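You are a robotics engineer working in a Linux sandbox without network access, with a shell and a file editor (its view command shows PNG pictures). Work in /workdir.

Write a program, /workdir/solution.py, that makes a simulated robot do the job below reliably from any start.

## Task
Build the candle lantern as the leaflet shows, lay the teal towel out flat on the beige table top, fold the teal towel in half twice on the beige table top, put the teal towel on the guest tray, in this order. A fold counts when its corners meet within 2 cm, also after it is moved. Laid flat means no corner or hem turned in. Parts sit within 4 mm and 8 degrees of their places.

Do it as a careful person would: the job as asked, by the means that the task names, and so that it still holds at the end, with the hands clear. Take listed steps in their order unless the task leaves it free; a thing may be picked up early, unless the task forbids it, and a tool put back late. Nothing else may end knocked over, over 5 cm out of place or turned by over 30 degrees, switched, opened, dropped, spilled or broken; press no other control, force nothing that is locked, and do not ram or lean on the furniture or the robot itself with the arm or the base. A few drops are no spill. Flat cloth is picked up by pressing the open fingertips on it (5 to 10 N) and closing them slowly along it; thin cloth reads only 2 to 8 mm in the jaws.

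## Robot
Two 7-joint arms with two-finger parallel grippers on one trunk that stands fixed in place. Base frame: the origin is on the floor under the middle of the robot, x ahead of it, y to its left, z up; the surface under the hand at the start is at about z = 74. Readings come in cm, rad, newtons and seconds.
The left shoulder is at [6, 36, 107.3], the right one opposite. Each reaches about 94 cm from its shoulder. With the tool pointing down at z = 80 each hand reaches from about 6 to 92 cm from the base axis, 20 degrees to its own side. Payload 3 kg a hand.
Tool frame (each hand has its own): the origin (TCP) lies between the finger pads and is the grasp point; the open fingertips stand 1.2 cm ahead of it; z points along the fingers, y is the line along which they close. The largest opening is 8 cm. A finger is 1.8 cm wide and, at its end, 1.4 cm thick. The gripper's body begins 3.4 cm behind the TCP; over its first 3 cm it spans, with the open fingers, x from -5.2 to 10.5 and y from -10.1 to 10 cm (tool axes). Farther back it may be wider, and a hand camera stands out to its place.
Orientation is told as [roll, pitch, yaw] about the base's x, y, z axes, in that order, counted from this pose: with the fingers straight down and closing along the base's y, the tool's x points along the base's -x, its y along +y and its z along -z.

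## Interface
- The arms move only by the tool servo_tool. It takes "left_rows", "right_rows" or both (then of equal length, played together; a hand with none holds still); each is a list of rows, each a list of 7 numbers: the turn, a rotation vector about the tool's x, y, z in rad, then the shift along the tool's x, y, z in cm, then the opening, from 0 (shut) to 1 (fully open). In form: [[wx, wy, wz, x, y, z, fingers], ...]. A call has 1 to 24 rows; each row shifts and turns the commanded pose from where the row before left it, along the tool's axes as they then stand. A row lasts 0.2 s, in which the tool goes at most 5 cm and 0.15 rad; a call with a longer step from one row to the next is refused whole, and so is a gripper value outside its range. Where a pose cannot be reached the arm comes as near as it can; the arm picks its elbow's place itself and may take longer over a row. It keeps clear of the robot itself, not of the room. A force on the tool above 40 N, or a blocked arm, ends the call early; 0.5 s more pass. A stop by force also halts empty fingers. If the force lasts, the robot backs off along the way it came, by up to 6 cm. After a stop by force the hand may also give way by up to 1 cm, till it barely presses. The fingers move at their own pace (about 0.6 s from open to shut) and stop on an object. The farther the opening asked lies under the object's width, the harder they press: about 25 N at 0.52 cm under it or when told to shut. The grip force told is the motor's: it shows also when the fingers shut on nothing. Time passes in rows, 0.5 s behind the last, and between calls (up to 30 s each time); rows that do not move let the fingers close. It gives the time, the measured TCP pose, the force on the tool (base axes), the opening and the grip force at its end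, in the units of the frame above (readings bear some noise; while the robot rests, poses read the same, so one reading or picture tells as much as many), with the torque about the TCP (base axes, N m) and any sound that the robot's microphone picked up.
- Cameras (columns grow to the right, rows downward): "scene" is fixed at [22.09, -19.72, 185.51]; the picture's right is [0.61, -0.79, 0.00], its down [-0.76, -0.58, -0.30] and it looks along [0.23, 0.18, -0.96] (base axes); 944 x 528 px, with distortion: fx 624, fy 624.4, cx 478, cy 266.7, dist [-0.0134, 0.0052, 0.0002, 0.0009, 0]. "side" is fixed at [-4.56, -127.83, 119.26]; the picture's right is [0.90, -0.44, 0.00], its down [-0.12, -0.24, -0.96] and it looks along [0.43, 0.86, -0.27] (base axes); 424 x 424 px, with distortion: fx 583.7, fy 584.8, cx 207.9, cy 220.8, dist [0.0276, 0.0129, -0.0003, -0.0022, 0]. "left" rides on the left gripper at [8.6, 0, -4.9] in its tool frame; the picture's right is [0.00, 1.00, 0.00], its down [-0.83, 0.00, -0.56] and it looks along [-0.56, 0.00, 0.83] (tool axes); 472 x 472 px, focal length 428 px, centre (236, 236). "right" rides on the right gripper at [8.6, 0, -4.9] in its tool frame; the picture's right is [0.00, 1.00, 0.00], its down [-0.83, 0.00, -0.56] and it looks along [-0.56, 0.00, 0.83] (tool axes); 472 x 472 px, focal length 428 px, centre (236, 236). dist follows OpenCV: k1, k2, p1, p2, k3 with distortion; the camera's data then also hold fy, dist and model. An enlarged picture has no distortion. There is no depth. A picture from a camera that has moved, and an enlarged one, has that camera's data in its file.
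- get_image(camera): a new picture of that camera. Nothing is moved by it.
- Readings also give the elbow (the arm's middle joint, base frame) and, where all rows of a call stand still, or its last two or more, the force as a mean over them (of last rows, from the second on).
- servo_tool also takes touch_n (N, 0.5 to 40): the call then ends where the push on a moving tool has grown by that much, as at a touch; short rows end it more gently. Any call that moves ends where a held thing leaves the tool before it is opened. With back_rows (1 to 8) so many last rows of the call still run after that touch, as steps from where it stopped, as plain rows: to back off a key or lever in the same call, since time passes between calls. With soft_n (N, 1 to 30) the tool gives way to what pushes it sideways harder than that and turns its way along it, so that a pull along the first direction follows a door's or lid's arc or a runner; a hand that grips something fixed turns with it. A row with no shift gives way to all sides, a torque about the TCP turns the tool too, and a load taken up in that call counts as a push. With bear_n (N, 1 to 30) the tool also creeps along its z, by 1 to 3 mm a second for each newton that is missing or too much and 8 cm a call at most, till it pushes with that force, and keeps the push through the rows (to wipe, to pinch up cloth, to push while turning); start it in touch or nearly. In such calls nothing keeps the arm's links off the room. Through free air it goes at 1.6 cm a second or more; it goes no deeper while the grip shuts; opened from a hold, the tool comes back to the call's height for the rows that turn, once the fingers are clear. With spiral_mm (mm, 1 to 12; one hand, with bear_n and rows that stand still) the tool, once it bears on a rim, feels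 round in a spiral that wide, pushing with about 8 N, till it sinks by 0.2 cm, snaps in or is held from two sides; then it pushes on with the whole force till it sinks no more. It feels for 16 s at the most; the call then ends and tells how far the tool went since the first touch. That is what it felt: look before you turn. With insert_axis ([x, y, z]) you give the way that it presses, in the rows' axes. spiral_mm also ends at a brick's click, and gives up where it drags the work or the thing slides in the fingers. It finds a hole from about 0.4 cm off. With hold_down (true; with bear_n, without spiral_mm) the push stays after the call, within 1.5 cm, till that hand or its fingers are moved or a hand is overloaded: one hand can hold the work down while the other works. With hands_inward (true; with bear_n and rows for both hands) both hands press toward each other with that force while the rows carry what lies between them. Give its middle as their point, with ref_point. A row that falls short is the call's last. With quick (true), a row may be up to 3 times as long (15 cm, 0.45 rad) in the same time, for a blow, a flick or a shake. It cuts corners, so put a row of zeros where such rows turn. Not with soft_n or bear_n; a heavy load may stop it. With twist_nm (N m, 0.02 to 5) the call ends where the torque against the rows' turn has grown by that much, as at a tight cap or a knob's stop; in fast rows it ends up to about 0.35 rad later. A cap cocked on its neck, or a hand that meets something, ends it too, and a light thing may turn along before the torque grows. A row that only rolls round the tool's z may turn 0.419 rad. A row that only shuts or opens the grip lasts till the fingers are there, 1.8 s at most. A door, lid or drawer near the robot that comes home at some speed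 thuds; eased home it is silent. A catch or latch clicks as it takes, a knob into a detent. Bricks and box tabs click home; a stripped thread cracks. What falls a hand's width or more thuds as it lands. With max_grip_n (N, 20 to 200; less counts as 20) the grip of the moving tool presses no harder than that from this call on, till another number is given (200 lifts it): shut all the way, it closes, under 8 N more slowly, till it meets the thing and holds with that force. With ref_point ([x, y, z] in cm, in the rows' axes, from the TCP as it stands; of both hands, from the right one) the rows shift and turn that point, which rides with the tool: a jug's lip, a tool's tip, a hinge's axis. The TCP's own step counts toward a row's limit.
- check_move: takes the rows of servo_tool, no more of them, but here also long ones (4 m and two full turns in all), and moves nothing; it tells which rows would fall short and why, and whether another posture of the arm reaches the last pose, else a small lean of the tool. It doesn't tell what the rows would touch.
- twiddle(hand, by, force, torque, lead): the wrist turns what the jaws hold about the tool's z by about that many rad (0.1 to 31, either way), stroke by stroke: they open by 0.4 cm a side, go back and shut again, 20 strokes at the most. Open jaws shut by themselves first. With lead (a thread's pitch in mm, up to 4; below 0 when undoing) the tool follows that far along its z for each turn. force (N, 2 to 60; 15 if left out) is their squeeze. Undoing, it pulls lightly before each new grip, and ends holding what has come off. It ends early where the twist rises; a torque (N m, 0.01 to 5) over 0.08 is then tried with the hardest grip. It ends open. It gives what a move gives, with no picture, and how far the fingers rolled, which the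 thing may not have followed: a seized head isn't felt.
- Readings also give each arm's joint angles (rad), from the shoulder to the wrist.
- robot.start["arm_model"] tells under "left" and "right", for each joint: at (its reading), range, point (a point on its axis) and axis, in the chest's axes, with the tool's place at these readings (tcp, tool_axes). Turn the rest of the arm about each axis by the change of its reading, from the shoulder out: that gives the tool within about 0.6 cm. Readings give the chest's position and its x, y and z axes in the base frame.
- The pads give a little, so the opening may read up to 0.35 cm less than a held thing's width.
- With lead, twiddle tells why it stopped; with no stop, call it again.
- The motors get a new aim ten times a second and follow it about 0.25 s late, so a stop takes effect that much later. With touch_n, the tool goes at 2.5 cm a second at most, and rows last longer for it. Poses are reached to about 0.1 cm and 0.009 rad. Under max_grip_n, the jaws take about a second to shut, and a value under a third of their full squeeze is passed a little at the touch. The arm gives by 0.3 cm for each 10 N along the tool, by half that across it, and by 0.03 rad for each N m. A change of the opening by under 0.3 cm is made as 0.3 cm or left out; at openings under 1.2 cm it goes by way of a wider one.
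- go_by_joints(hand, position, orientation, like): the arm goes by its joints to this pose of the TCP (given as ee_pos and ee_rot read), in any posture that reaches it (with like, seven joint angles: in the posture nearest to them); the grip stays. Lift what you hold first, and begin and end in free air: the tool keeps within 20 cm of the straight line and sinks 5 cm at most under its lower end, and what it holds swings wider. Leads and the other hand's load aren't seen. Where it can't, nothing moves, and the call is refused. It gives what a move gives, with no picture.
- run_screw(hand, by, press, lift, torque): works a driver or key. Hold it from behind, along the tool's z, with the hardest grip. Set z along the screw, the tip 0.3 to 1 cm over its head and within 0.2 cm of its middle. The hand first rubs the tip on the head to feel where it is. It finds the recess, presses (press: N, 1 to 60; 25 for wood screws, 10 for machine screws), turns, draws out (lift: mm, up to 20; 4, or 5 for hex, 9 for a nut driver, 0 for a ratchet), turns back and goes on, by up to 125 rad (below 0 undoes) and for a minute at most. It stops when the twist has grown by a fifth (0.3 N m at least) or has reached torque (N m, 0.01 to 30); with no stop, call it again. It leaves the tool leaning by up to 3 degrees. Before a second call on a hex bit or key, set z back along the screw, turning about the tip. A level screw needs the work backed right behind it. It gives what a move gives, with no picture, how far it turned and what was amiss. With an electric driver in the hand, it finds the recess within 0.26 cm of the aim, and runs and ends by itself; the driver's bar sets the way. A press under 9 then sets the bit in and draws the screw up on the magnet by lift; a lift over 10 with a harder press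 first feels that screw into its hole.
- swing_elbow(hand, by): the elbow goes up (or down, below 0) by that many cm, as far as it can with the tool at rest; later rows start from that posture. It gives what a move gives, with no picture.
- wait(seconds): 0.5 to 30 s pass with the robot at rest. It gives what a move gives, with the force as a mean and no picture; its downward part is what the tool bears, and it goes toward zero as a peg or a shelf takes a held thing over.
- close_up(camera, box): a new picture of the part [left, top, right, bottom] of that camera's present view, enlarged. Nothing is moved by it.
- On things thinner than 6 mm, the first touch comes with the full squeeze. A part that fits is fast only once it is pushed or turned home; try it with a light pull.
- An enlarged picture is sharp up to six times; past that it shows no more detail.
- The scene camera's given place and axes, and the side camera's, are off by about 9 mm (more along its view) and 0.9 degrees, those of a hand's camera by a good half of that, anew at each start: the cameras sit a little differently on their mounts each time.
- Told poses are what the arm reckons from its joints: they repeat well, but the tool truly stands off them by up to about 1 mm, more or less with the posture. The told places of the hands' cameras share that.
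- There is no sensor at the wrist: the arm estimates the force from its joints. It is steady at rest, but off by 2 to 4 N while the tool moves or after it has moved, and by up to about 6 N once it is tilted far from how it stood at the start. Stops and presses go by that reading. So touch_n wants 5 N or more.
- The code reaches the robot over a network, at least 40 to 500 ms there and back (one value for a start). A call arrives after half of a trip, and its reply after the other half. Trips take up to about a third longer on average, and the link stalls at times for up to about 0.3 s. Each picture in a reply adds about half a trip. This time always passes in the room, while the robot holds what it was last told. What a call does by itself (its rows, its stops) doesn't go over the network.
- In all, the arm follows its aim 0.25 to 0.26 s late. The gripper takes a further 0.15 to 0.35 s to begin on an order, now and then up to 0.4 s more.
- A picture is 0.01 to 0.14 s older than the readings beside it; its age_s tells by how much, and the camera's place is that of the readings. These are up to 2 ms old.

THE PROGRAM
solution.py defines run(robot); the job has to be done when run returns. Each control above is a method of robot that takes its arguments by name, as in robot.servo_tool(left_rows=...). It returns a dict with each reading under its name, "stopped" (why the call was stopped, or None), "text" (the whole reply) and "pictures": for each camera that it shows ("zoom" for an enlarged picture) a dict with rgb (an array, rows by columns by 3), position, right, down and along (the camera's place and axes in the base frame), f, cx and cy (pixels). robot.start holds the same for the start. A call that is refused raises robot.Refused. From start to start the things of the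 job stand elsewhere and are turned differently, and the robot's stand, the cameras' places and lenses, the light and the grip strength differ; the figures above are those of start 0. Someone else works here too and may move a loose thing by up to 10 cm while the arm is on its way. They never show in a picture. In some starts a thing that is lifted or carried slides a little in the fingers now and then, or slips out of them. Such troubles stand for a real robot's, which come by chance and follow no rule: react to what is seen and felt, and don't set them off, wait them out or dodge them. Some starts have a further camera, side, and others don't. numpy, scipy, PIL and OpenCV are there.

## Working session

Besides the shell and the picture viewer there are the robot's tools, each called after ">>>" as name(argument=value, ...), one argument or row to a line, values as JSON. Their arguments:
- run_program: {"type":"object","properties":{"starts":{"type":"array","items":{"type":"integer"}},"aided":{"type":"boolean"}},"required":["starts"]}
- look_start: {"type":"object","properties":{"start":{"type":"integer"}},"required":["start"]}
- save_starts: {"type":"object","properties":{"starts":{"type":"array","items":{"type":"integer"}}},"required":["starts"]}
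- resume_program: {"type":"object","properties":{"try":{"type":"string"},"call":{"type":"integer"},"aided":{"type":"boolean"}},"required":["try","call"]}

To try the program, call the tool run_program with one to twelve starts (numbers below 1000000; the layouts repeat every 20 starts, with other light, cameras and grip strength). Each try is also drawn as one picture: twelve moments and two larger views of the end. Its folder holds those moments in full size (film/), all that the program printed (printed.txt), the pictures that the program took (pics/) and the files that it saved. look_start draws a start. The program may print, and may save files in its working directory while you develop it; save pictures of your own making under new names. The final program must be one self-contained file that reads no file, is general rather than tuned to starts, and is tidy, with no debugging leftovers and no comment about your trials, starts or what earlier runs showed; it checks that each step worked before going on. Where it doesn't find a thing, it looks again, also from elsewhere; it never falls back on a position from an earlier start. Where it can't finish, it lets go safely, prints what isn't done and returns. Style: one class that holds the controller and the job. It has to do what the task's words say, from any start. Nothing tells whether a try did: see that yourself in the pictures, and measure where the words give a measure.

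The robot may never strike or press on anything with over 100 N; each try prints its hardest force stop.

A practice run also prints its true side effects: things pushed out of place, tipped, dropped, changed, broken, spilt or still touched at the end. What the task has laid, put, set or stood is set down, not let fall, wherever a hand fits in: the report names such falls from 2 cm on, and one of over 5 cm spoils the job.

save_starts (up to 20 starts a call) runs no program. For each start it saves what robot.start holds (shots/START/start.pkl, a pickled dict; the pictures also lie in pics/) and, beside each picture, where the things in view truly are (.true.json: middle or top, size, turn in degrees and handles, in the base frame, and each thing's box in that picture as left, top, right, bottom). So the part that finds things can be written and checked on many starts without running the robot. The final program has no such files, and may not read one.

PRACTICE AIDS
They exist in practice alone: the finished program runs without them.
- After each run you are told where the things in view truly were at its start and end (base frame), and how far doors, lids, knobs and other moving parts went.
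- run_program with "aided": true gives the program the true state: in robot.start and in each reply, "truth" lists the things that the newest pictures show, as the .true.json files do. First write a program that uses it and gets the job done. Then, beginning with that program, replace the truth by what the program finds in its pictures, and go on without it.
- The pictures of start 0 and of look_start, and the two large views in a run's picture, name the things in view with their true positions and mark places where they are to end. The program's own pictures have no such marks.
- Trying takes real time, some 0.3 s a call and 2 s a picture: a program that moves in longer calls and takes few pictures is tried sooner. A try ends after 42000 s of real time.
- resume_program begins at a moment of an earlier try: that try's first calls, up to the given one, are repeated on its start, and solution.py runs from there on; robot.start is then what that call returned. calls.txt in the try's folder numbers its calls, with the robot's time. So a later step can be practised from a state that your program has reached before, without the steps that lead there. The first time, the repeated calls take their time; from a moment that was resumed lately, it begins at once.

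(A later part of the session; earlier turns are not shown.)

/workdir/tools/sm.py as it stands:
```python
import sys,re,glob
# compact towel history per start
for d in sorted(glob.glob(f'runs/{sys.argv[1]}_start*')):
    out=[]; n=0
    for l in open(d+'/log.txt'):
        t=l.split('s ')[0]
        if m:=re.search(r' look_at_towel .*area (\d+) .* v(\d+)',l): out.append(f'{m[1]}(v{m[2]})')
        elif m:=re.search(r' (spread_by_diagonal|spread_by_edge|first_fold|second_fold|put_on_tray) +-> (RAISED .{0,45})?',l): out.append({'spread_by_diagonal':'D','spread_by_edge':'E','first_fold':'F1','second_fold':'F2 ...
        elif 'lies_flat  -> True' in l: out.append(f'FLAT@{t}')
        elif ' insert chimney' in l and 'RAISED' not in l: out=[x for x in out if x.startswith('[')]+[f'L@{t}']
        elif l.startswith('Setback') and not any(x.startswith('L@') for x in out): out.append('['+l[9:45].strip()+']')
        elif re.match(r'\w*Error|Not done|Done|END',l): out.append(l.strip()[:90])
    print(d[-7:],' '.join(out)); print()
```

>>> run_program(
  starts=[120,122,123,124,126,128,129,131,133,134,135,138],
  aided=true,
)

```text
start 120: the program ran to its end; ended at 965 s after 542 calls; force stops 4, the hardest at 140 N; side effects: gt glass on the floor; picture: runs/044_start120/film.png
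truly, at the start (base frame, cm): brass candle cup middle [47.4, 36.3, 75.1], turned 120.0 degrees; votive candle middle [33.4, 17.6, 76.7], turned 42.0 degrees; amber glass chimney middle [50.2, 21.9, 78.2], turned -113.0 degrees; teal towel middle [50.0, -12.5, 76.1], its own corners [[43.2, -10.2, 74.3], [52.0, 0.4, 75.0], [60.7, -22.1, 74.3], [38.8, -16.4, 75.2]], 27% lying open; beige table top top [63.4, -14.0, 74.0], turned -90.0 degrees; guest tray top [46.9, -48.5, 74.6], turned -90.0 degrees; guest tray middle [50.4, -48.5, 75.1], turned -90.0 degrees; leaflet middle [84.0, 0.4, 87.3], turned -92.0 degrees
truly, at the end (base frame, cm): brass candle cup middle [64.0, -48.3, 75.7], turned 135.0 degrees; votive candle middle [64.0, -48.3, 77.7], turned 43.0 degrees; amber glass chimney middle [52.7, -11.7, 2.6], turned -161.0 degrees; teal towel middle [43.1, 0.6, 75.3], its own corners [[36.1, 11.5, 75.0], [34.9, 9.0, 74.4], [36.3, 11.0, 74.3], [36.4, 10.7, 77.1]], 27% lying open; beige table top top [63.4, -14.0, 74.0], turned -90.0 degrees; guest tray top [46.9, -48.5, 74.6], turned -90.0 degrees

start 122: the program ran to its end; ended at 696 s after 428 calls; force stops 4, the hardest at 89 N; side effects: gt towel is still touched; picture: runs/044_start122/film.png
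truly, at the start (base frame, cm): brass candle cup middle [40.5, 36.3, 75.1], turned -168.0 degrees; votive candle middle [52.4, 40.1, 76.7], turned -110.0 degrees; amber glass chimney middle [54.3, 27.2, 78.2], turned 126.0 degrees; teal towel middle [45.5, -5.3, 76.0], its own corners [[39.1, -2.5, 74.3], [48.8, 7.4, 74.8], [53.6, -18.0, 74.3], [35.5, -8.2, 76.0]], 29% lying open; beige table top top [58.4, -4.0, 74.0], turned -90.0 degrees; guest tray top [41.9, -38.5, 74.6], turned -90.0 degrees; guest tray middle [45.4, -38.5, 75.1], turned -90.0 degrees; leaflet middle [75.9, 7.2, 87.3], turned -103.0 degrees
truly, at the end (base frame, cm): brass candle cup middle [60.6, 6.2, 76.9], turned 108.0 degrees; amber glass chimney middle [45.9, 20.6, 76.6], turned -107.0 degrees; teal towel middle [34.9, 3.4, 74.8], its own corners [[49.3, 12.8, 74.3], [30.1, 30.4, 74.3], [49.9, -6.2, 74.3], [28.9, -23.0, 77.3]], 56% lying open; beige table top top [58.4, -4.0, 74.0], turned -90.0 degrees; guest tray top [41.9, -38.5, 74.6], turned -90.0 degrees; guest tray middle [45.4, -38.5, 75.1], turned -90.0 degrees

start 123: the program ran to its end; ended at 658 s after 293 calls; force stops 1, the hardest at 50 N; side effects: gt towel is still touched; picture: runs/044_start123/film.png
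truly, at the start (base frame, cm): brass candle cup middle [50.6, 40.7, 75.1], turned 177.0 degrees; votive candle middle [66.5, 25.8, 76.7], turned 173.0 degrees; amber glass chimney middle [48.2, 25.6, 78.2], turned -119.0 degrees; teal towel middle [63.6, -11.4, 76.0], its own corners [[57.9, -7.9, 74.3], [67.7, 1.0, 74.7], [70.7, -23.5, 74.3], [51.0, -14.4, 74.6]], 28% lying open; beige table top top [73.4, -9.0, 74.0], turned -90.0 degrees; guest tray top [56.9, -43.5, 74.6], turned -90.0 degrees; leaflet middle [85.2, 2.9, 87.3], turned -91.0 degrees; guest tray middle [60.4, -43.5, 75.1], turned -90.0 degrees
truly, at the end (base frame, cm): brass candle cup middle [73.8, -43.3, 75.7], turned 93.0 degrees; votive candle middle [73.7, -43.2, 77.7], turned 172.0 degrees; amber glass chimney middle [73.7, -43.3, 79.2], turned -62.0 degrees; teal towel middle [62.8, -15.7, 96.5], its own corners [[58.3, -16.3, 88.9], [64.9, -16.6, 75.3], [62.7, -11.3, 84.7], [66.3, -16.8, 100.4]], 14% lying open; beige table top top [73.4, -9.0, 74.0], turned -90.0 degrees; guest tray top [56.8, -43.4, 74.6], turned -90.0 degrees; leaflet middle [85.3, 2.9, 87.3], turned -91.0 degrees

start 124: the program ran to its end; ended at 640 s after 294 calls; force stops 0; side effects: gt towel is still touched; picture: runs/044_start124/film.png
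truly, at the start (base frame, cm): brass candle cup middle [37.7, 37.5, 75.1], turned -103.0 degrees; votive candle middle [43.4, 45.9, 76.7], turned -49.0 degrees; amber glass chimney middle [55.9, 36.2, 78.2], turned 3.0 degrees; teal towel middle [41.7, 2.3, 76.0], its own corners [[37.0, 6.9, 74.3], [49.7, 12.5, 74.7], [45.3, -13.3, 74.3], [30.0, 3.9, 74.8]], 29% lying open; beige table top top [58.4, 1.0, 74.0], turned -90.0 degrees; guest tray top [41.9, -33.5, 74.6], turned -90.0 degrees; guest tray middle [45.4, -33.5, 75.1], turned -90.0 degrees; leaflet middle [76.2, 13.8, 87.3], turned -96.0 degrees
truly, at the end (base frame, cm): brass candle cup middle [58.6, -33.3, 75.7], turned -149.0 degrees; votive candle middle [58.6, -33.2, 77.7], turned -48.0 degrees; amber glass chimney middle [58.6, -33.3, 79.2], turned 135.0 degrees; teal towel middle [38.6, 6.6, 74.6], its own corners [[52.8, 27.5, 75.7], [31.3, 29.7, 76.2], [29.6, -11.7, 75.8], [50.4, -16.6, 74.5]], 83% lying open; beige table top top [58.4, 1.0, 74.0], turned -90.0 degrees; guest tray top [41.5, -33.3, 74.6], turned -90.0 degrees; guest tray middle [45.1, -33.3, 75.1], turned -90.0 degrees

start 126: the program ran to its end; ended at 766 s after 381 calls; force stops 5, the hardest at 122 N; side effects: gt towel is still touched; picture: runs/044_start126/film.png
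truly, at the start (base frame, cm): brass candle cup middle [65.6, 37.2, 75.1], turned 106.0 degrees; votive candle middle [69.2, 21.5, 76.7], turned 121.0 degrees; amber glass chimney middle [48.1, 29.2, 78.2], turned 104.0 degrees; teal towel middle [63.7, 0.0, 76.1], its own corners [[60.2, 6.1, 74.3], [74.1, 8.2, 75.3], [62.6, -13.5, 74.3], [52.6, 4.2, 74.4]], 27% lying open; beige table top top [73.4, -4.0, 74.0], turned -90.0 degrees; guest tray top [56.9, -38.5, 74.6], turned -90.0 degrees; guest tray middle [60.4, -38.5, 75.1], turned -90.0 degrees; leaflet middle [87.7, 13.2, 87.3], turned -79.0 degrees
truly, at the end (base frame, cm): brass candle cup middle [73.9, -38.4, 75.7], turned -111.0 degrees; votive candle middle [72.7, 20.6, 75.9], turned 20.0 degrees; amber glass chimney middle [44.5, 31.3, 78.2], turned 97.0 degrees; teal towel middle [57.3, -20.6, 79.3], its own corners [[51.9, -14.2, 75.1], [59.6, -1.3, 76.0], [65.2, -27.6, 77.0], [53.8, -22.0, 86.5]], 26% lying open; beige table top top [73.4, -4.0, 74.0], turned -90.0 degrees; guest tray top [56.8, -38.5, 74.6], turned -90.0 degrees; guest tray middle [60.4, -38.5, 75.1], turned -90.0 degrees; leaflet middle [89.4, 13.2, 87.3], turned -80.0 degrees

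start 128: the program ran to its end; ended at 712 s after 340 calls; force stops 0; side effects: gt towel is still touched; picture: runs/044_start128/film.png
truly, at the start (base frame, cm): brass candle cup middle [31.5, 19.7, 75.1], turned 111.0 degrees; votive candle middle [56.5, 39.4, 76.7], turned -72.0 degrees; amber glass chimney middle [45.5, 51.8, 78.2], turned -46.0 degrees; teal towel middle [45.7, 2.8, 75.9], its own corners [[39.6, 6.0, 74.3], [48.4, 15.5, 74.8], [53.3, -9.6, 74.3], [33.1, -0.5, 75.0]], 29% lying open; beige table top top [58.4, 1.0, 74.0], turned -90.0 degrees; guest tray top [41.9, -33.5, 74.6], turned -90.0 degrees; guest tray middle [45.4, -33.5, 75.1], turned -90.0 degrees; leaflet middle [77.2, 6.5, 87.3], turned -101.0 degrees
truly, at the end (base frame, cm): brass candle cup middle [58.9, -33.4, 75.7], turned 110.0 degrees; votive candle middle [59.0, -33.4, 77.7], turned -129.0 degrees; amber glass chimney middle [58.9, -33.4, 79.2], turned -45.0 degrees; teal towel middle [41.1, -32.5, 75.9], its own corners [[49.4, -23.2, 76.6], [49.5, -23.4, 75.5], [49.5, -23.4, 74.9], [49.9, -26.2, 77.3]], 26% lying open; beige table top top [58.4, 1.0, 74.0], turned -90.0 degrees; guest tray top [41.9, -33.5, 74.6], turned -90.0 degrees; guest tray middle [45.4, -33.5, 75.1], turned -90.0 degrees

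start 129: the program ran to its end; ended at 687 s after 331 calls; force stops 0; side effects: none; picture: runs/044_start129/film.png
truly, at the start (base frame, cm): brass candle cup middle [56.5, 41.5, 75.1], turned 63.0 degrees; votive candle middle [57.9, 30.3, 76.7], turned 9.0 degrees; amber glass chimney middle [69.7, 27.3, 78.2], turned -159.0 degrees; teal towel middle [54.2, -8.4, 76.1], its own corners [[47.6, -5.0, 74.3], [57.6, 4.4, 75.0], [61.8, -19.8, 74.3], [43.4, -10.6, 75.7]], 29% lying open; beige table top top [68.4, -9.0, 74.0], turned -90.0 degrees; guest tray top [51.9, -43.5, 74.6], turned -90.0 degrees; guest tray middle [55.4, -43.5, 75.1], turned -90.0 degrees; leaflet middle [80.8, -1.4, 87.3], turned -92.0 degrees
truly, at the end (base frame, cm): brass candle cup middle [69.0, -43.5, 75.7], turned 98.0 degrees; votive candle middle [69.1, -43.6, 77.7], turned 162.0 degrees; amber glass chimney middle [69.1, -43.6, 79.2], turned -159.0 degrees; teal towel middle [52.2, -42.3, 76.0], its own corners [[61.9, -33.4, 76.5], [61.5, -34.3, 75.2], [62.1, -35.2, 74.9], [62.2, -34.9, 76.8]], 26% lying open; beige table top top [68.4, -9.0, 74.0], turned -90.0 degrees; guest tray top [52.1, -43.6, 74.6], turned -90.0 degrees; guest tray middle [55.6, -43.6, 75.1], turned -90.0 degrees; leaflet middle [80.8, -1.4, 87.3], turned -92.0 degrees

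start 131: the program ran to its end; ended at 652 s after 332 calls; force stops 1, the hardest at 42 N; side effects: gt towel is still touched; picture: runs/044_start131/film.png
truly, at the start (base frame, cm): brass candle cup middle [45.2, 34.3, 75.1], turned 75.0 degrees; votive candle middle [57.8, 26.4, 76.7], turned -149.0 degrees; amber glass chimney middle [74.9, 35.7, 78.2], turned -176.0 degrees; teal towel middle [54.7, 2.2, 76.1], its own corners [[48.8, 5.8, 74.3], [58.1, 14.7, 74.6], [61.9, -9.7, 74.3], [43.1, 1.2, 74.8]], 28% lying open; beige table top top [68.4, 1.0, 74.0], turned -90.0 degrees; guest tray top [51.9, -33.5, 74.6], turned -90.0 degrees; guest tray middle [55.4, -33.5, 75.1], turned -90.0 degrees
truly, at the end (base frame, cm): brass candle cup middle [68.9, -33.4, 75.7], turned 75.0 degrees; votive candle middle [57.8, 26.4, 76.7], turned -149.0 degrees; amber glass chimney middle [74.9, 35.7, 78.2], turned -176.0 degrees; teal towel middle [57.4, 32.6, 84.8], its own corners [[64.6, 29.5, 74.3], [61.7, 17.0, 74.3], [49.7, 35.7, 92.0], [53.9, 36.0, 91.7]], 18% lying open; beige table top top [68.4, 1.0, 74.0], turned -90.0 degrees; guest tray top [51.9, -33.5, 74.6], turned -90.0 degrees; guest tray middle [55.4, -33.5, 75.1], turned -90.0 degrees

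start 133: the program ran to its end; ended at 738 s after 380 calls; force stops 0; side effects: none; picture: runs/044_start133/film.png
truly, at the start (base frame, cm): brass candle cup middle [51.8, 30.7, 75.1], turned 145.0 degrees; votive candle middle [63.9, 39.0, 76.7], turned -90.0 degrees; amber glass chimney middle [66.3, 54.0, 78.2], turned -74.0 degrees; teal towel middle [73.6, -1.9, 76.1], its own corners [[69.1, 3.1, 74.3], [79.7, 10.4, 75.8], [79.8, -11.1, 74.3], [61.0, -4.3, 77.3]], 29% lying open; beige table top top [78.4, 1.0, 74.0], turned -90.0 degrees; guest tray top [61.9, -33.5, 74.6], turned -90.0 degrees; guest tray middle [65.4, -33.5, 75.1], turned -90.0 degrees
truly, at the end (base frame, cm): brass candle cup middle [79.0, -33.7, 75.7], turned 135.0 degrees; votive candle middle [79.1, -33.7, 77.7], turned -90.0 degrees; amber glass chimney middle [79.1, -33.7, 79.2], turned -127.0 degrees; teal towel middle [61.6, -33.9, 75.9], its own corners [[72.0, -26.6, 75.5], [71.8, -26.0, 76.0], [71.4, -27.0, 76.7], [71.8, -26.8, 74.9]], 26% lying open; beige table top top [78.4, 1.0, 74.0], turned -90.0 degrees; guest tray top [61.9, -33.5, 74.6], turned -90.0 degrees; guest tray middle [65.4, -33.5, 75.1], turned -90.0 degrees

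start 134: the program ran to its end; ended at 691 s after 322 calls; force stops 0; side effects: gt towel is still touched; picture: runs/044_start134/film.png
truly, at the start (base frame, cm): brass candle cup middle [54.2, 28.6, 75.1], turned -85.0 degrees; votive candle middle [71.6, 33.5, 76.7], turned 105.0 degrees; amber glass chimney middle [69.9, 23.5, 78.2], turned -22.0 degrees; teal towel middle [70.1, -18.7, 76.0], its own corners [[66.2, -13.2, 74.3], [80.2, -9.8, 75.0], [71.9, -34.5, 74.3], [56.8, -17.1, 77.0]], 30% lying open; beige table top top [78.4, -14.0, 74.0], turned -90.0 degrees; guest tray top [61.9, -48.5, 74.6], turned -90.0 degrees; guest tray middle [65.4, -48.5, 75.1], turned -90.0 degrees
truly, at the end (base frame, cm): brass candle cup middle [79.0, -48.3, 75.7], turned -81.0 degrees; votive candle middle [78.9, -48.2, 77.7], turned -146.0 degrees; amber glass chimney middle [79.0, -48.2, 79.2], turned -22.0 degrees; teal towel middle [61.8, -18.9, 79.3], its own corners [[65.0, -1.4, 74.5], [67.3, -1.3, 74.3], [58.2, -23.0, 87.8], [58.4, -20.6, 81.8]], 27% lying open; beige table top top [78.4, -14.0, 74.0], turned -90.0 degrees; guest tray top [61.9, -48.4, 74.6], turned -90.0 degrees; guest tray middle [65.4, -48.4, 75.1], turned -90.0 degrees; leaflet middle [96.0, -10.1, 87.3], turned -90.0 degrees

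start 135: the program ran to its end; ended at 794 s after 378 calls; force stops 10, the hardest at 104 N; side effects: none; picture: runs/044_start135/film.png
truly, at the start (base frame, cm): brass candle cup middle [52.6, 32.7, 75.1], turned 36.0 degrees; votive candle middle [59.1, 41.0, 76.7], turned 94.0 degrees; amber glass chimney middle [72.5, 33.5, 78.2], turned -124.0 degrees; teal towel middle [56.8, -3.9, 75.9], its own corners [[50.5, -0.8, 74.3], [60.2, 9.0, 75.1], [65.2, -15.9, 74.3], [43.7, -15.6, 74.3]], 33% lying open; beige table top top [73.4, 1.0, 74.0], turned -90.0 degrees; guest tray top [56.9, -33.5, 74.6], turned -90.0 degrees; guest tray middle [60.4, -33.5, 75.1], turned -90.0 degrees; leaflet middle [91.1, -2.4, 87.3], turned -96.0 degrees
truly, at the end (base frame, cm): brass candle cup middle [73.9, -33.3, 75.7], turned 43.0 degrees; votive candle middle [41.9, 4.9, 75.9], turned 93.0 degrees; amber glass chimney middle [72.5, 33.5, 78.2], turned -124.0 degrees; teal towel middle [55.3, 6.0, 74.4], its own corners [[69.3, 28.3, 74.3], [39.9, 27.7, 74.3], [39.5, -15.1, 74.3], [69.1, -16.6, 74.3]], 96% lying open; beige table top top [73.4, 1.0, 74.0], turned -90.0 degrees; guest tray top [56.9, -33.5, 74.6], turned -90.0 degrees; guest tray middle [60.4, -33.5, 75.1], turned -90.0 degrees

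start 138: the program ran to its end; ended at 530 s after 273 calls; force stops 0; side effects: none; picture: runs/044_start138/film.png
truly, at the start (base frame, cm): brass candle cup middle [45.7, 13.9, 75.1], turned 26.0 degrees; votive candle middle [77.5, 14.0, 76.7], turned 110.0 degrees; amber glass chimney middle [68.1, 30.9, 78.2], turned -30.0 degrees; teal towel middle [64.9, -14.2, 76.1], its own corners [[60.9, -8.5, 74.3], [74.8, -5.4, 75.4], [67.1, -28.9, 74.3], [53.9, -10.4, 75.0]], 28% lying open; beige table top top [73.4, -14.0, 74.0], turned -90.0 degrees; guest tray top [56.9, -48.5, 74.6], turned -90.0 degrees; guest tray middle [60.4, -48.5, 75.1], turned -90.0 degrees; leaflet middle [93.0, -2.1, 87.3], turned -86.0 degrees
truly, at the end (base frame, cm): brass candle cup middle [74.0, -48.5, 75.7], turned 26.0 degrees; votive candle middle [74.1, -48.4, 77.7], turned 110.0 degrees; amber glass chimney middle [74.0, -48.5, 79.2], turned -28.0 degrees; teal towel middle [56.2, -48.5, 75.9], its own corners [[65.9, -39.7, 76.3], [65.9, -40.6, 75.0], [66.5, -41.2, 74.9], [66.0, -41.2, 77.5]], 26% lying open; beige table top top [73.4, -14.0, 74.0], turned -90.0 degrees; guest tray top [56.9, -48.5, 74.6], turned -90.0 degrees; guest tray middle [60.4, -48.5, 75.1], turned -90.0 degrees
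```

```bash
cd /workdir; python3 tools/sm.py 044
```

```text
tart120 350(v17) 349(v20) [stopped in row 4 (left hand): the fo] [stopped in row 4 (left hand): the fo] [stopped in row 4 (left hand): the fo] [stopped in row 4 (left hand): the fo] [stopped in row 9 (right hand): the h] [the chimney was not found] [the chimney was not found] [the chimney was not found] [the chimney was not found] [the chimney was not found] [the chimney was not found] [the chimney was not found] [the chimney was not found] 350(v175) D 575(v180) E 1294(v181) E 1279(v182) FLAT@847 669(v183) F1 353(v184) F2 TimeoutError: real cap END 964.8 real 5708

tart122 374(v17) 374(v20) [stopped in row 4 (left hand): the fo] [stopped in row 4 (left hand): the fo] [stopped in row 4 (left hand): the fo] [stopped in row 4 (left hand): the fo] [the cup is no longer where it was] [the cup was not found] [the cup was not found] [the cup was not found] [the cup was not found] [the cup was not found] [the cup was not found] 374(v128) D 589(v138) D TimeoutError: real cap END 695.7 real 5717

tart123 [stopped in row 4 (left hand): the fo] L@292 366(v47) D 718(v55) E 1293(v56) FLAT@490 687(v57) F1 361(v58) F2!the towel's corners lie 4.1 cm apart! 355(v60) D TimeoutError: real cap END 657.8 real 5712

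tart124 L@272 384(v44) D!stopped in row 6 (right hand): the held thing! 368(v46) D 950(v58) D 630(v62) E TimeoutError: real cap END 639.5 real 5804

tart126 348(v17) 347(v20) [the cup is no longer where it was] [stopped in row 3 (left hand): the fo] [stopped in row 4 (left hand): the fo] [stopped in row 4 (left hand): the fo] [stopped in row 4 (left hand): the fo] [the fingers met something on the way] [the fingers met something on the way] [the candle is no longer where it was] [the fingers met something on the way] [the fingers met something on the way] [the fingers met something on the way] [the fingers met something on the way] [the fingers met something on the way] 348(v96) D 706(v103) D!stopped in row 10 (left hand): the force on t! [stopped in row 10 (left hand): the f] 324(v107) D TimeoutError: real cap END 766.3 real 5742

tart128 [stopped in row 10 (right hand): the] L@302 365(v49) D!stopped in row 3 (left hand): the arm was blo! 731(v53) E 1294(v54) FLAT@445 672(v55) F1 350(v56) 353(v63) F2 348(v64) TRAY TimeoutError: real cap END 711.8 real 5728

tart129 [the cup is no longer where it was] L@303 361(v51) D 743(v59) E 1306(v60) FLAT@497 671(v61) F1 360(v62) 361(v65) F2 352(v66) TRAY TimeoutError: real cap END 686.9 real 5705

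tart131 361(v17) 361(v20) [the candle is no longer where it was] [the candle is no longer where it was] [the candle is no longer where it was] [the candle is no longer where it was] [the candle is no longer where it was] [the candle is no longer where it was] [the candle is no longer where it was] [the candle is no longer where it was] 361(v73) D 633(v80) E 1136(v81) E 1260(v82) E 1269(v83) FLAT@530 712(v84) F1!the folded towel measures 33.2 by 24.4 cm! [the folded towel measures 33.2 by 24] 712(v85) D TimeoutError: real cap END 651.7 real 5728

tart133 [the fingers met something on the way] [the fingers met something on the way] [the fingers met something on the way] [the fingers met something on the way] [the fingers met something on the way] L@371 418(v63) D 736(v71) E 1275(v72) FLAT@547 679(v73) F1 354(v74) 351(v78) F2 349(v79) 351(v83) TRAY END 738.1 real 5188

tart134 L@291 386(v48) D 758(v58) E 1285(v59) FLAT@534 698(v60) F1!the first fold is askew! 690(v61) D TimeoutError: real cap END 691.1 real 5706

tart135 428(v17) 428(v21) [stopped in row 4 (left hand): the fo] [stopped in row 4 (left hand): the fo] [stopped in row 4 (left hand): the fo] [stopped in row 4 (left hand): the fo] [the candle is no longer where it was] [the candle is no longer where it was] [the candle is no longer where it was] [the candle is no longer where it was] [the candle is no longer where it was] [the candle is no longer where it was] [the candle is no longer where it was] [the candle is no longer where it was] 423(v82) D 669(v86) D 611(v90) E 1202(v91) E 1216(v92) E 1221(v93) E 1231(v94) E 1242(v95) E 1229(v96) D TimeoutError: real cap END 794.3 real 5702

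tart138 L@200 367(v45) D 733(v51) E 1288(v52) FLAT@342 670(v53) F1 357(v54) 355(v58) F2 348(v59) 358(v63) TRAY END 529.4 real 4101
```

```bash
cd /workdir && for s in 120 122 123 124; do echo "=== $s"; awk '/survey  ->/{f=1} f' runs/044_start$s/log.txt | grep -E "TOPPL|stand_up|grasp|fit_fallen|fallen_spots|Setback|!!|SHORT|set_down|find_parts|LANTERN| insert |free_spot" | head -34 | cut -c1-300; done
```

```text
=== 120
71s #43  grasp left chimney -> None T[50.2, 21.9, 78.3] tilt 0 yaw -113.0[0.0, 0.003, -0.004][0.262, 0.302, 0.042, 2.508, -0.033, 0.333, 0.33] | L[50.1 21.9 80.6] g5.15 f[2 -0 0]
74s #44 free_spot  -> [49.40 13.50 74.00] 
TOPPLED chimney T[48.2, 12.4, 76.6] tilt 90 yaw -145.0
104s #59  grasp left cup -> None T[47.4, 36.2, 75.1] tilt 0 yaw 120.0[0.0, -0.002, 0.004][0.044, 0.365, -0.031, 2.637, 0.077, 0.138, -0.059] | L[47.3 36.2 76.4] g5.75 f[1 2 -0]
106s #60 free_spot  -> [47.40 13.50 74.00] 
   !! #62 stopped in row 4 (left hand): the force on the tool passed its limit at 63 N (the readings are from after the 
110s #62 set_down left -> RAISED stopped in row 4 (left hand): the force on the tool passed i  | L[47.8 13.4 80.7] g5.78 f[2 -0 1]
Setback: stopped in row 4 (left hand): the force on the tool passed its limit at 63 N (the readings are from after the stop); the commanded pose is now the measured one
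111s #63  free_spot  -> [47.40 13.50 74.00] 
   !! #65 stopped in row 4 (left hand): the force on the tool passed its limit at 43 N (the readings are from after the 
114s #65  set_down left -> RAISED stopped in row 4 (left hand): the force on the tool passed i  | L[47.4 13.6 80.6] g5.8 f[1 -0 -1]
Setback: stopped in row 4 (left hand): the force on the tool passed its limit at 43 N (the readings are from after the stop); the commanded pose is now the measured one
114s #65  free_spot  -> [47.40 13.50 74.00] 
   !! #67 stopped in row 4 (left hand): the force on the tool passed its limit at 59 N (the readings are from after the 
117s #67  set_down left -> RAISED stopped in row 4 (left hand): the force on the tool passed i  | L[47.8 13.4 80.3] g5.75 f[2 -0 0]
Setback: stopped in row 4 (left hand): the force on the tool passed its limit at 59 N (the readings are from after the stop); the commanded pose is now the measured one
117s #67  free_spot  -> [47.40 13.50 74.00] 
   !! #69 stopped in row 4 (left hand): the force on the tool passed its limit at 140 N (the readings are from after the
120s #69  set_down left -> RAISED stopped in row 4 (left hand): the force on the tool passed i  | L[47.4 13.5 80.3] g5.75 f[1 0 -0]
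Setback: stopped in row 4 (left hand): the force on the tool passed its limit at 140 N (the readings are from after the stop); the commanded pose is now the measured one
134s #79  find_parts  -> {cup:[48.60 14.20 74.00]} T[48.9, 14.5, 75.1]
148s #86  grasp right cup -> None T[48.9, 14.7, 75.1] tilt 0 yaw 142.0[-0.002, 0.002, -0.002][0.67, 0.819, 0.213, 1.705, -0.258, 0.648, 1.026] | L[58.1 36.0 118.0] g7.95 f[2 1 0] R[49.0 14.7 76.4] g5.7 f[0 0 1]
   !! #88 stopped in row 9 (right hand): the held thing left the tool; the commanded pose is now the measured one
Setback: stopped in row 9 (right hand): the held thing left the tool; the commanded pose is now the measured one
175s #101  grasp right cup -> None T[49.4, 15.1, 75.1] tilt 0 yaw 139.0[-0.005, 0.005, -0.003][0.646, 0.843, 0.243, 1.669, -0.291, 0.674, 1.044] | R[49.4 15.2 76.3] g5.65 f[-0 0 -0]
193s #112 insert cup -0.1 -> None T[64.0, -48.3, 75.7] tilt 0 yaw 135.0T[50.4, -48.5, 75.1] tilt 0 yaw -90.0 | R[66.5 -48.4 89.8] g7.97 f[-1 -1 -0]
205s #118  grasp right candle -> None T[33.4, 17.6, 76.7] tilt 0 yaw 42.0[-0.002, -0.004, 0.0][0.731, 0.668, 0.36, 1.979, -0.426, 0.565, 1.384] | R[33.3 17.6 78.2] g3.7 f[-1 -1 -0]
224s #129 insert candle -0.2 -> None T[64.0, -48.3, 77.7] tilt 0 yaw 43.0T[50.4, -48.5, 75.1] tilt 0 yaw -90.0 | R[66.5 -48.2 93.2] g7.95 f[-1 0 0]
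233s #136  find_parts  -> {} T[52.7, -11.7, 2.6]
233s #136  fallen_spots chimney -> ([54.40 40.40] [54.40 32.40] [60.40 40.60]) 
237s #138   fit_fallen v44 chimney -> None T[52.7, -11.7, 2.6] tilt 90 yaw -161.0
237s #138  stand_up chimney -> False T[52.7, -11.7, 2.6] tilt 90 yaw -161.0 | L[57.4 37.5 89.9] g8.0 f[3 1 1]
240s #140   fit_fallen v45 chimney -> None T[52.7, -11.7, 2.6] tilt 90 yaw -161.0
240s #140  stand_up chimney -> False T[52.7, -11.7, 2.6] tilt 90 yaw -161.0 | L[58.6 32.4 89.8] g8.0 f[1 2 -0]
=== 122
63s #43  grasp left chimney -> None T[54.3, 27.2, 78.3] tilt 0 yaw 126.0[0.002, -0.003, 0.002][0.171, 0.349, 0.01, 2.421, -0.017, 0.368, 0.199] | L[54.2 27.1 80.7] g5.17 f[1 0 -0]
65s #44 free_spot  -> [44.00 13.40 74.00] 
TOPPLED chimney T[43.5, 12.6, 76.6] tilt 90 yaw 71.0
94s #60  grasp left cup -> None T[40.5, 36.3, 75.1] tilt 0 yaw -168.0[0.0, 0.0, 0.003][0.01, 0.284, -0.005, 2.843, 0.051, 0.014, -0.044] | L[40.4 36.3 76.4] g5.65 f[0 0 -1]
97s #61 free_spot  -> [40.00 13.40 74.00] 
   !! #63 stopped in row 4 (left hand): the force on the tool passed its limit at 54 N (the readings are from after the 
100s #63 set_down left -> RAISED stopped in row 4 (left hand): the force on the tool passed i  | L[40.2 13.3 80.7] g5.6 f[1 0 1]
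Setback: stopped in row 4 (left hand): the force on the tool passed its limit at 54 N (the readings are from after the stop); the commanded pose is now the measured one
101s #64  free_spot  -> [40.00 13.40 74.00] 
   !! #66 stopped in row 4 (left hand): the force on the tool passed its limit at 89 N (the readings are from after the 
104s #66  set_down left -> RAISED stopped in row 4 (left hand): the force on the tool passed i  | L[40.0 13.3 80.8] g5.6 f[2 -0 2]
Setback: stopped in row 4 (left hand): the force on the tool passed its limit at 89 N (the readings are from after the stop); the commanded pose is now the measured one
104s #66  free_spot  -> [40.00 13.40 74.00] 
   !! #68 stopped in row 4 (left hand): the force on the tool passed its limit at 67 N (the readings are from after the 
106s #68  set_down left -> RAISED stopped in row 4 (left hand): the force on the tool passed i  | L[40.1 13.4 80.5] g5.6 f[0 1 1]
Setback: stopped in row 4 (left hand): the force on the tool passed its limit at 67 N (the readings are from after the stop); the commanded pose is now the measured one
106s #68  free_spot  -> [40.00 13.40 74.00] 
   !! #70 stopped in row 4 (left hand): the force on the tool passed its limit at 67 N (the readings are from after the 
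109s #70  set_down left -> RAISED stopped in row 4 (left hand): the force on the tool passed i  | L[40.3 13.2 80.6] g5.6 f[1 -0 -1]
Setback: stopped in row 4 (left hand): the force on the tool passed its limit at 67 N (the readings are from after the stop); the commanded pose is now the measured one
123s #81  find_parts  -> {cup:[56.70 18.10 74.00]} T[56.7, 18.2, 76.9]
Setback: the cup is no longer where it was
146s #96  find_parts  -> {} T[56.7, 18.2, 76.9]
160s #108  find_parts  -> {} T[56.7, 18.2, 76.9]
179s #127  find_parts  -> {} T[56.7, 18.2, 76.9]
Setback: the cup was not found
197s #143  find_parts  -> {} T[56.7, 18.2, 76.9]
217s #162  find_parts  -> {} T[56.7, 18.2, 76.9]
Setback: the cup was not found
234s #178  find_parts  -> {} T[56.7, 18.2, 76.9]
254s #197  find_parts  -> {} T[56.7, 18.2, 76.9]
Setback: the cup was not found
273s #213  find_parts  -> {} T[56.7, 18.2, 76.9]
292s #232  find_parts  -> {} T[56.7, 18.2, 76.9]
=== 123
72s #43  grasp left chimney -> None T[48.2, 25.6, 78.3] tilt 0 yaw -119.0[-0.002, 0.0, 0.0][0.148, 0.255, 0.079, 2.602, -0.063, 0.288, 0.286] | L[48.2 25.6 80.6] g5.2 f[0 -1 -0]
74s #44 free_spot  -> [47.40 12.56 74.00] 
TOPPLED chimney T[47.6, 12.5, 76.6] tilt 90 yaw -73.0
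104s #59  grasp left cup -> None T[50.6, 40.8, 75.1] tilt 0 yaw 177.0[-0.007, -0.002, 0.005][-0.094, 0.412, -0.007, 2.527, 0.047, 0.202, -0.141] | L[50.6 40.8 76.3] g5.72 f[-1 -1 1]
107s #60 free_spot  -> [51.40 12.56 74.00] 
   !! #62 stopped in row 4 (left hand): the force on the tool passed its limit at 50 N (the readings are from after the 
112s #62 set_down left -> RAISED stopped in row 4 (left hand): the force on the tool passed i  | L[51.9 12.3 79.4] g5.72 f[2 -2 -0]
Setback: stopped in row 4 (left hand): the force on the tool passed its limit at 50 N (the readings are from after the stop); the commanded pose is now the measured one
113s #63  free_spot  -> [51.40 12.56 74.00] 
   SHORT left ['set_down'] [51.4 12.6 77.8] [51.6 12.3 79.2] [0.36, 0.433, 0.099, 2.344, -0.159, 0.342, 0.599]
121s #68  set_down left -> None  | L[51.8 12.3 91.0] g7.99 f[1 0 -1]
140s #81  grasp right cup -> None T[54.3, 13.9, 75.1] tilt 0 yaw 92.0[0.005, -0.002, -0.002][0.634, 0.892, 0.192, 1.562, -0.229, 0.705, 0.932] | R[54.4 13.9 76.3] g5.74 f[-1 1 2]
157s #92 insert cup -> None T[73.8, -43.3, 75.7] tilt 0 yaw 92.0T[60.3, -43.4, 75.1] tilt 0 yaw -90.0 | R[76.4 -43.4 89.9] g7.99 f[-2 -0 1]
171s #99  grasp left candle -> None T[66.5, 25.7, 76.7] tilt 0 yaw 173.0[0.002, -0.005, 0.004][0.178, 0.646, -0.009, 1.958, 0.007, 0.532, 0.168] | L[66.4 25.8 78.2] g3.71 f[-1 -0 1]
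173s #100 free_spot  -> [65.40 12.54 74.00] 
183s #105 set_down left -> None  | L[65.3 12.6 90.1] g7.97 f[-0 0 1]
197s #112  grasp right candle -> None T[65.5, 12.6, 76.7] tilt 0 yaw 172.0[0.0, 0.002, -0.002][0.536, 1.115, 0.239, 1.084, -0.258, 0.974, 0.792] | R[65.5 12.5 78.2] g3.69 f[-1 -0 4]
216s #123 insert candle -0.2 -> None T[73.7, -43.2, 77.7] tilt 0 yaw 172.0T[60.3, -43.4, 75.1] tilt 0 yaw -90.0 | R[76.3 -43.3 93.2] g7.97 f[-1 1 1]
225s #130  find_parts  -> {} T[46.9, 12.5, 76.6]
225s #130  fallen_spots chimney -> ([47.40 12.80]) 
228s #132   fit_fallen v41 chimney -> (middle=[46.85 12.45 76.60] tops=([0.96 0.27 0.00] [-0.96 -0.27 -0.00]) score=0.63) T[46.9, 12.5, 76.6] tilt 90 yaw -74.0
237s #136   grasp left chimney -> None T[46.9, 12.5, 76.6] tilt 90 yaw -75.0[-0.003, 0.845, 0.267][0.218, 0.759, 0.115, 1.829, 0.372, 1.311, 0.36] | L[49.4 13.2 76.5] g5.18 f[0 -1 1]
240s #137   free_spot  -> [49.40 12.54 74.00] 
251s #142   set_down left -> None  | L[49.5 12.7 93.1] g7.97 f[2 -0 -1]
251s #142  stand_up chimney -> True T[49.0, 11.9, 78.2] tilt 0 yaw -62.0 | L[49.5 12.7 93.1] g7.97 f[2 -0 -1]
272s #150  grasp right chimney -> None T[49.0, 12.0, 78.3] tilt 0 yaw -62.0[0.0, 0.005, 0.002][0.435, 0.73, 0.429, 1.81, -0.44, 0.702, 1.108] | R[49.1 11.9 80.5] g5.2 f[-0 1 1]
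292s #161 insert chimney 0.0 -> None T[73.7, -43.3, 79.2] tilt 0 yaw -62.0T[60.3, -43.4, 75.1] tilt 0 yaw -90.0 | R[76.2 -43.3 96.4] g7.99 f[-1 0 -1]
   SHORT left ['trail'] [56.4 -16.0 130.0] [56.7 -14.7 129.5] [0.379, 0.243, 0.621, 1.47, -0.942, 1.061, 1.199]
Setback: the towel's corners lie 4.1 cm apart
   SHORT left ['trail'] [56.4 -16.0 130.0] [56.0 -14.8 128.1] [0.213, 0.297, 0.864, 1.478, -1.051, 1.152, 1.344]
=== 124
65s #43  grasp left chimney -> None T[55.9, 36.2, 78.3] tilt 0 yaw 3.0[0.004, -0.002, -0.003][0.054, 0.367, -0.052, 2.391, 0.042, 0.384, -0.038] | L[55.9 36.3 80.7] g5.19 f[-1 -0 -1]
67s #44 free_spot  -> [32.80 -13.30 74.00] 
TOPPLED chimney T[33.8, -8.1, 76.6] tilt 90 yaw 144.0
101s #60  grasp left cup -> None T[37.8, 37.4, 75.1] tilt 0 yaw -103.0[0.002, -0.002, 0.797][-0.024, 0.264, -0.002, 2.915, 0.061, -0.037, 0.71] | L[37.8 37.4 76.3] g5.76 f[-2 -2 -1]
103s #61 free_spot  -> [30.80 16.70 74.00] 
113s #66 set_down left -> None  | L[30.7 16.7 88.3] g7.95 f[-1 -2 -0]
130s #75  grasp right cup -> None T[30.8, 16.8, 75.1] tilt 0 yaw -149.0[0.0, 0.0, 0.002][0.829, 0.658, 0.283, 2.047, -0.375, 0.483, 1.388] | R[30.6 16.8 76.3] g5.76 f[-2 1 2]
   !! #83 stopped in row 2 (right hand): it sank and bears again, or is held from two sides; the commanded pose is now t
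149s #87 insert cup -0.1 -> None T[59.0, -33.4, 75.7] tilt 0 yaw -148.0T[45.4, -33.4, 75.1] tilt 0 yaw -90.0 | R[61.3 -33.3 89.8] g7.95 f[-1 1 0]
160s #94  grasp left candle -> None T[43.4, 45.9, 76.7] tilt 0 yaw -49.0[0.0, -0.002, 0.0][-0.183, 0.26, -0.052, 2.737, 0.103, 0.143, -0.337] | L[43.3 45.9 78.2] g3.72 f[-2 -1 -1]
162s #95 free_spot  -> [30.80 16.70 74.00] 
172s #100 set_down left -> None  | L[30.8 16.7 90.2] g7.98 f[-1 -2 -1]
186s #108  grasp right candle -> None T[30.9, 17.0, 76.7] tilt 0 yaw -47.0[-0.003, -0.002, 0.002][0.705, 0.646, 0.408, 2.042, -0.483, 0.548, 1.459] | R[30.8 17.0 78.2] g3.69 f[0 0 3]
   !! #116 stopped in row 2 (right hand): it sank and bears again, or is held from two sides; the commanded pose is now t
205s #120 insert candle -0.1 -> None T[59.0, -33.2, 77.7] tilt 0 yaw -47.0T[45.4, -33.4, 75.1] tilt 0 yaw -90.0 | R[61.4 -33.1 93.2] g8.01 f[-3 -1 0]
211s #126  find_parts  -> {} T[33.8, -8.1, 76.6]
211s #126  fallen_spots chimney -> ([33.20 -8.60]) 
214s #128   fit_fallen v38 chimney -> (middle=[33.70 -8.00 76.60] tops=([0.59 0.81 0.00] [-0.59 -0.81 -0.00]) score=0.76) T[33.8, -8.1, 76.6] tilt 90 yaw 144.0
223s #132   grasp right chimney -> None T[33.7, -8.1, 76.6] tilt 90 yaw 143.0[-0.002, 0.845, 0.936][0.363, 0.756, 0.483, 1.96, -0.374, 1.398, 0.183] | R[35.3 -5.8 76.6] g5.13 f[0 -0 0]
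225s #133   free_spot  -> [32.80 -13.30 74.00] 
236s #138   set_down right -> None  | R[32.8 -13.4 93.3] g8.01 f[-0 -1 -0]
236s #138  stand_up chimney -> True T[33.0, -13.5, 78.5] tilt 174 yaw 139.0 | R[32.8 -13.4 93.3] g8.01 f[-0 -1 -0]
246s #144  grasp right chimney -> None T[33.3, -13.6, 78.3] tilt 180 yaw 139.0[-0.002, 0.0, 0.004][-1.248, -0.279, 2.15, 2.791, 0.881, 0.304, 0.058] | R[33.2 -13.6 80.6] g5.1 f[-6 -3 16]
   !! #152 stopped in row 2 (right hand): it sank and bears again, or is held from two sides; the commanded pose is now t
272s #156 insert chimney 0.1 -> None T[58.6, -33.3, 79.2] tilt 180 yaw 135.0T[45.1, -33.3, 75.1] tilt 0 yaw -90.0 | R[61.4 -33.0 96.4] g8.01 f[-1 -0 -1]
   !! #166 stopped in row 6 (right hand): the held thing left the tool; the commanded pose is now the measured one
Setback: stopped in row 6 (right hand): the held thing left the tool; the commanded pose is now the measured one
```

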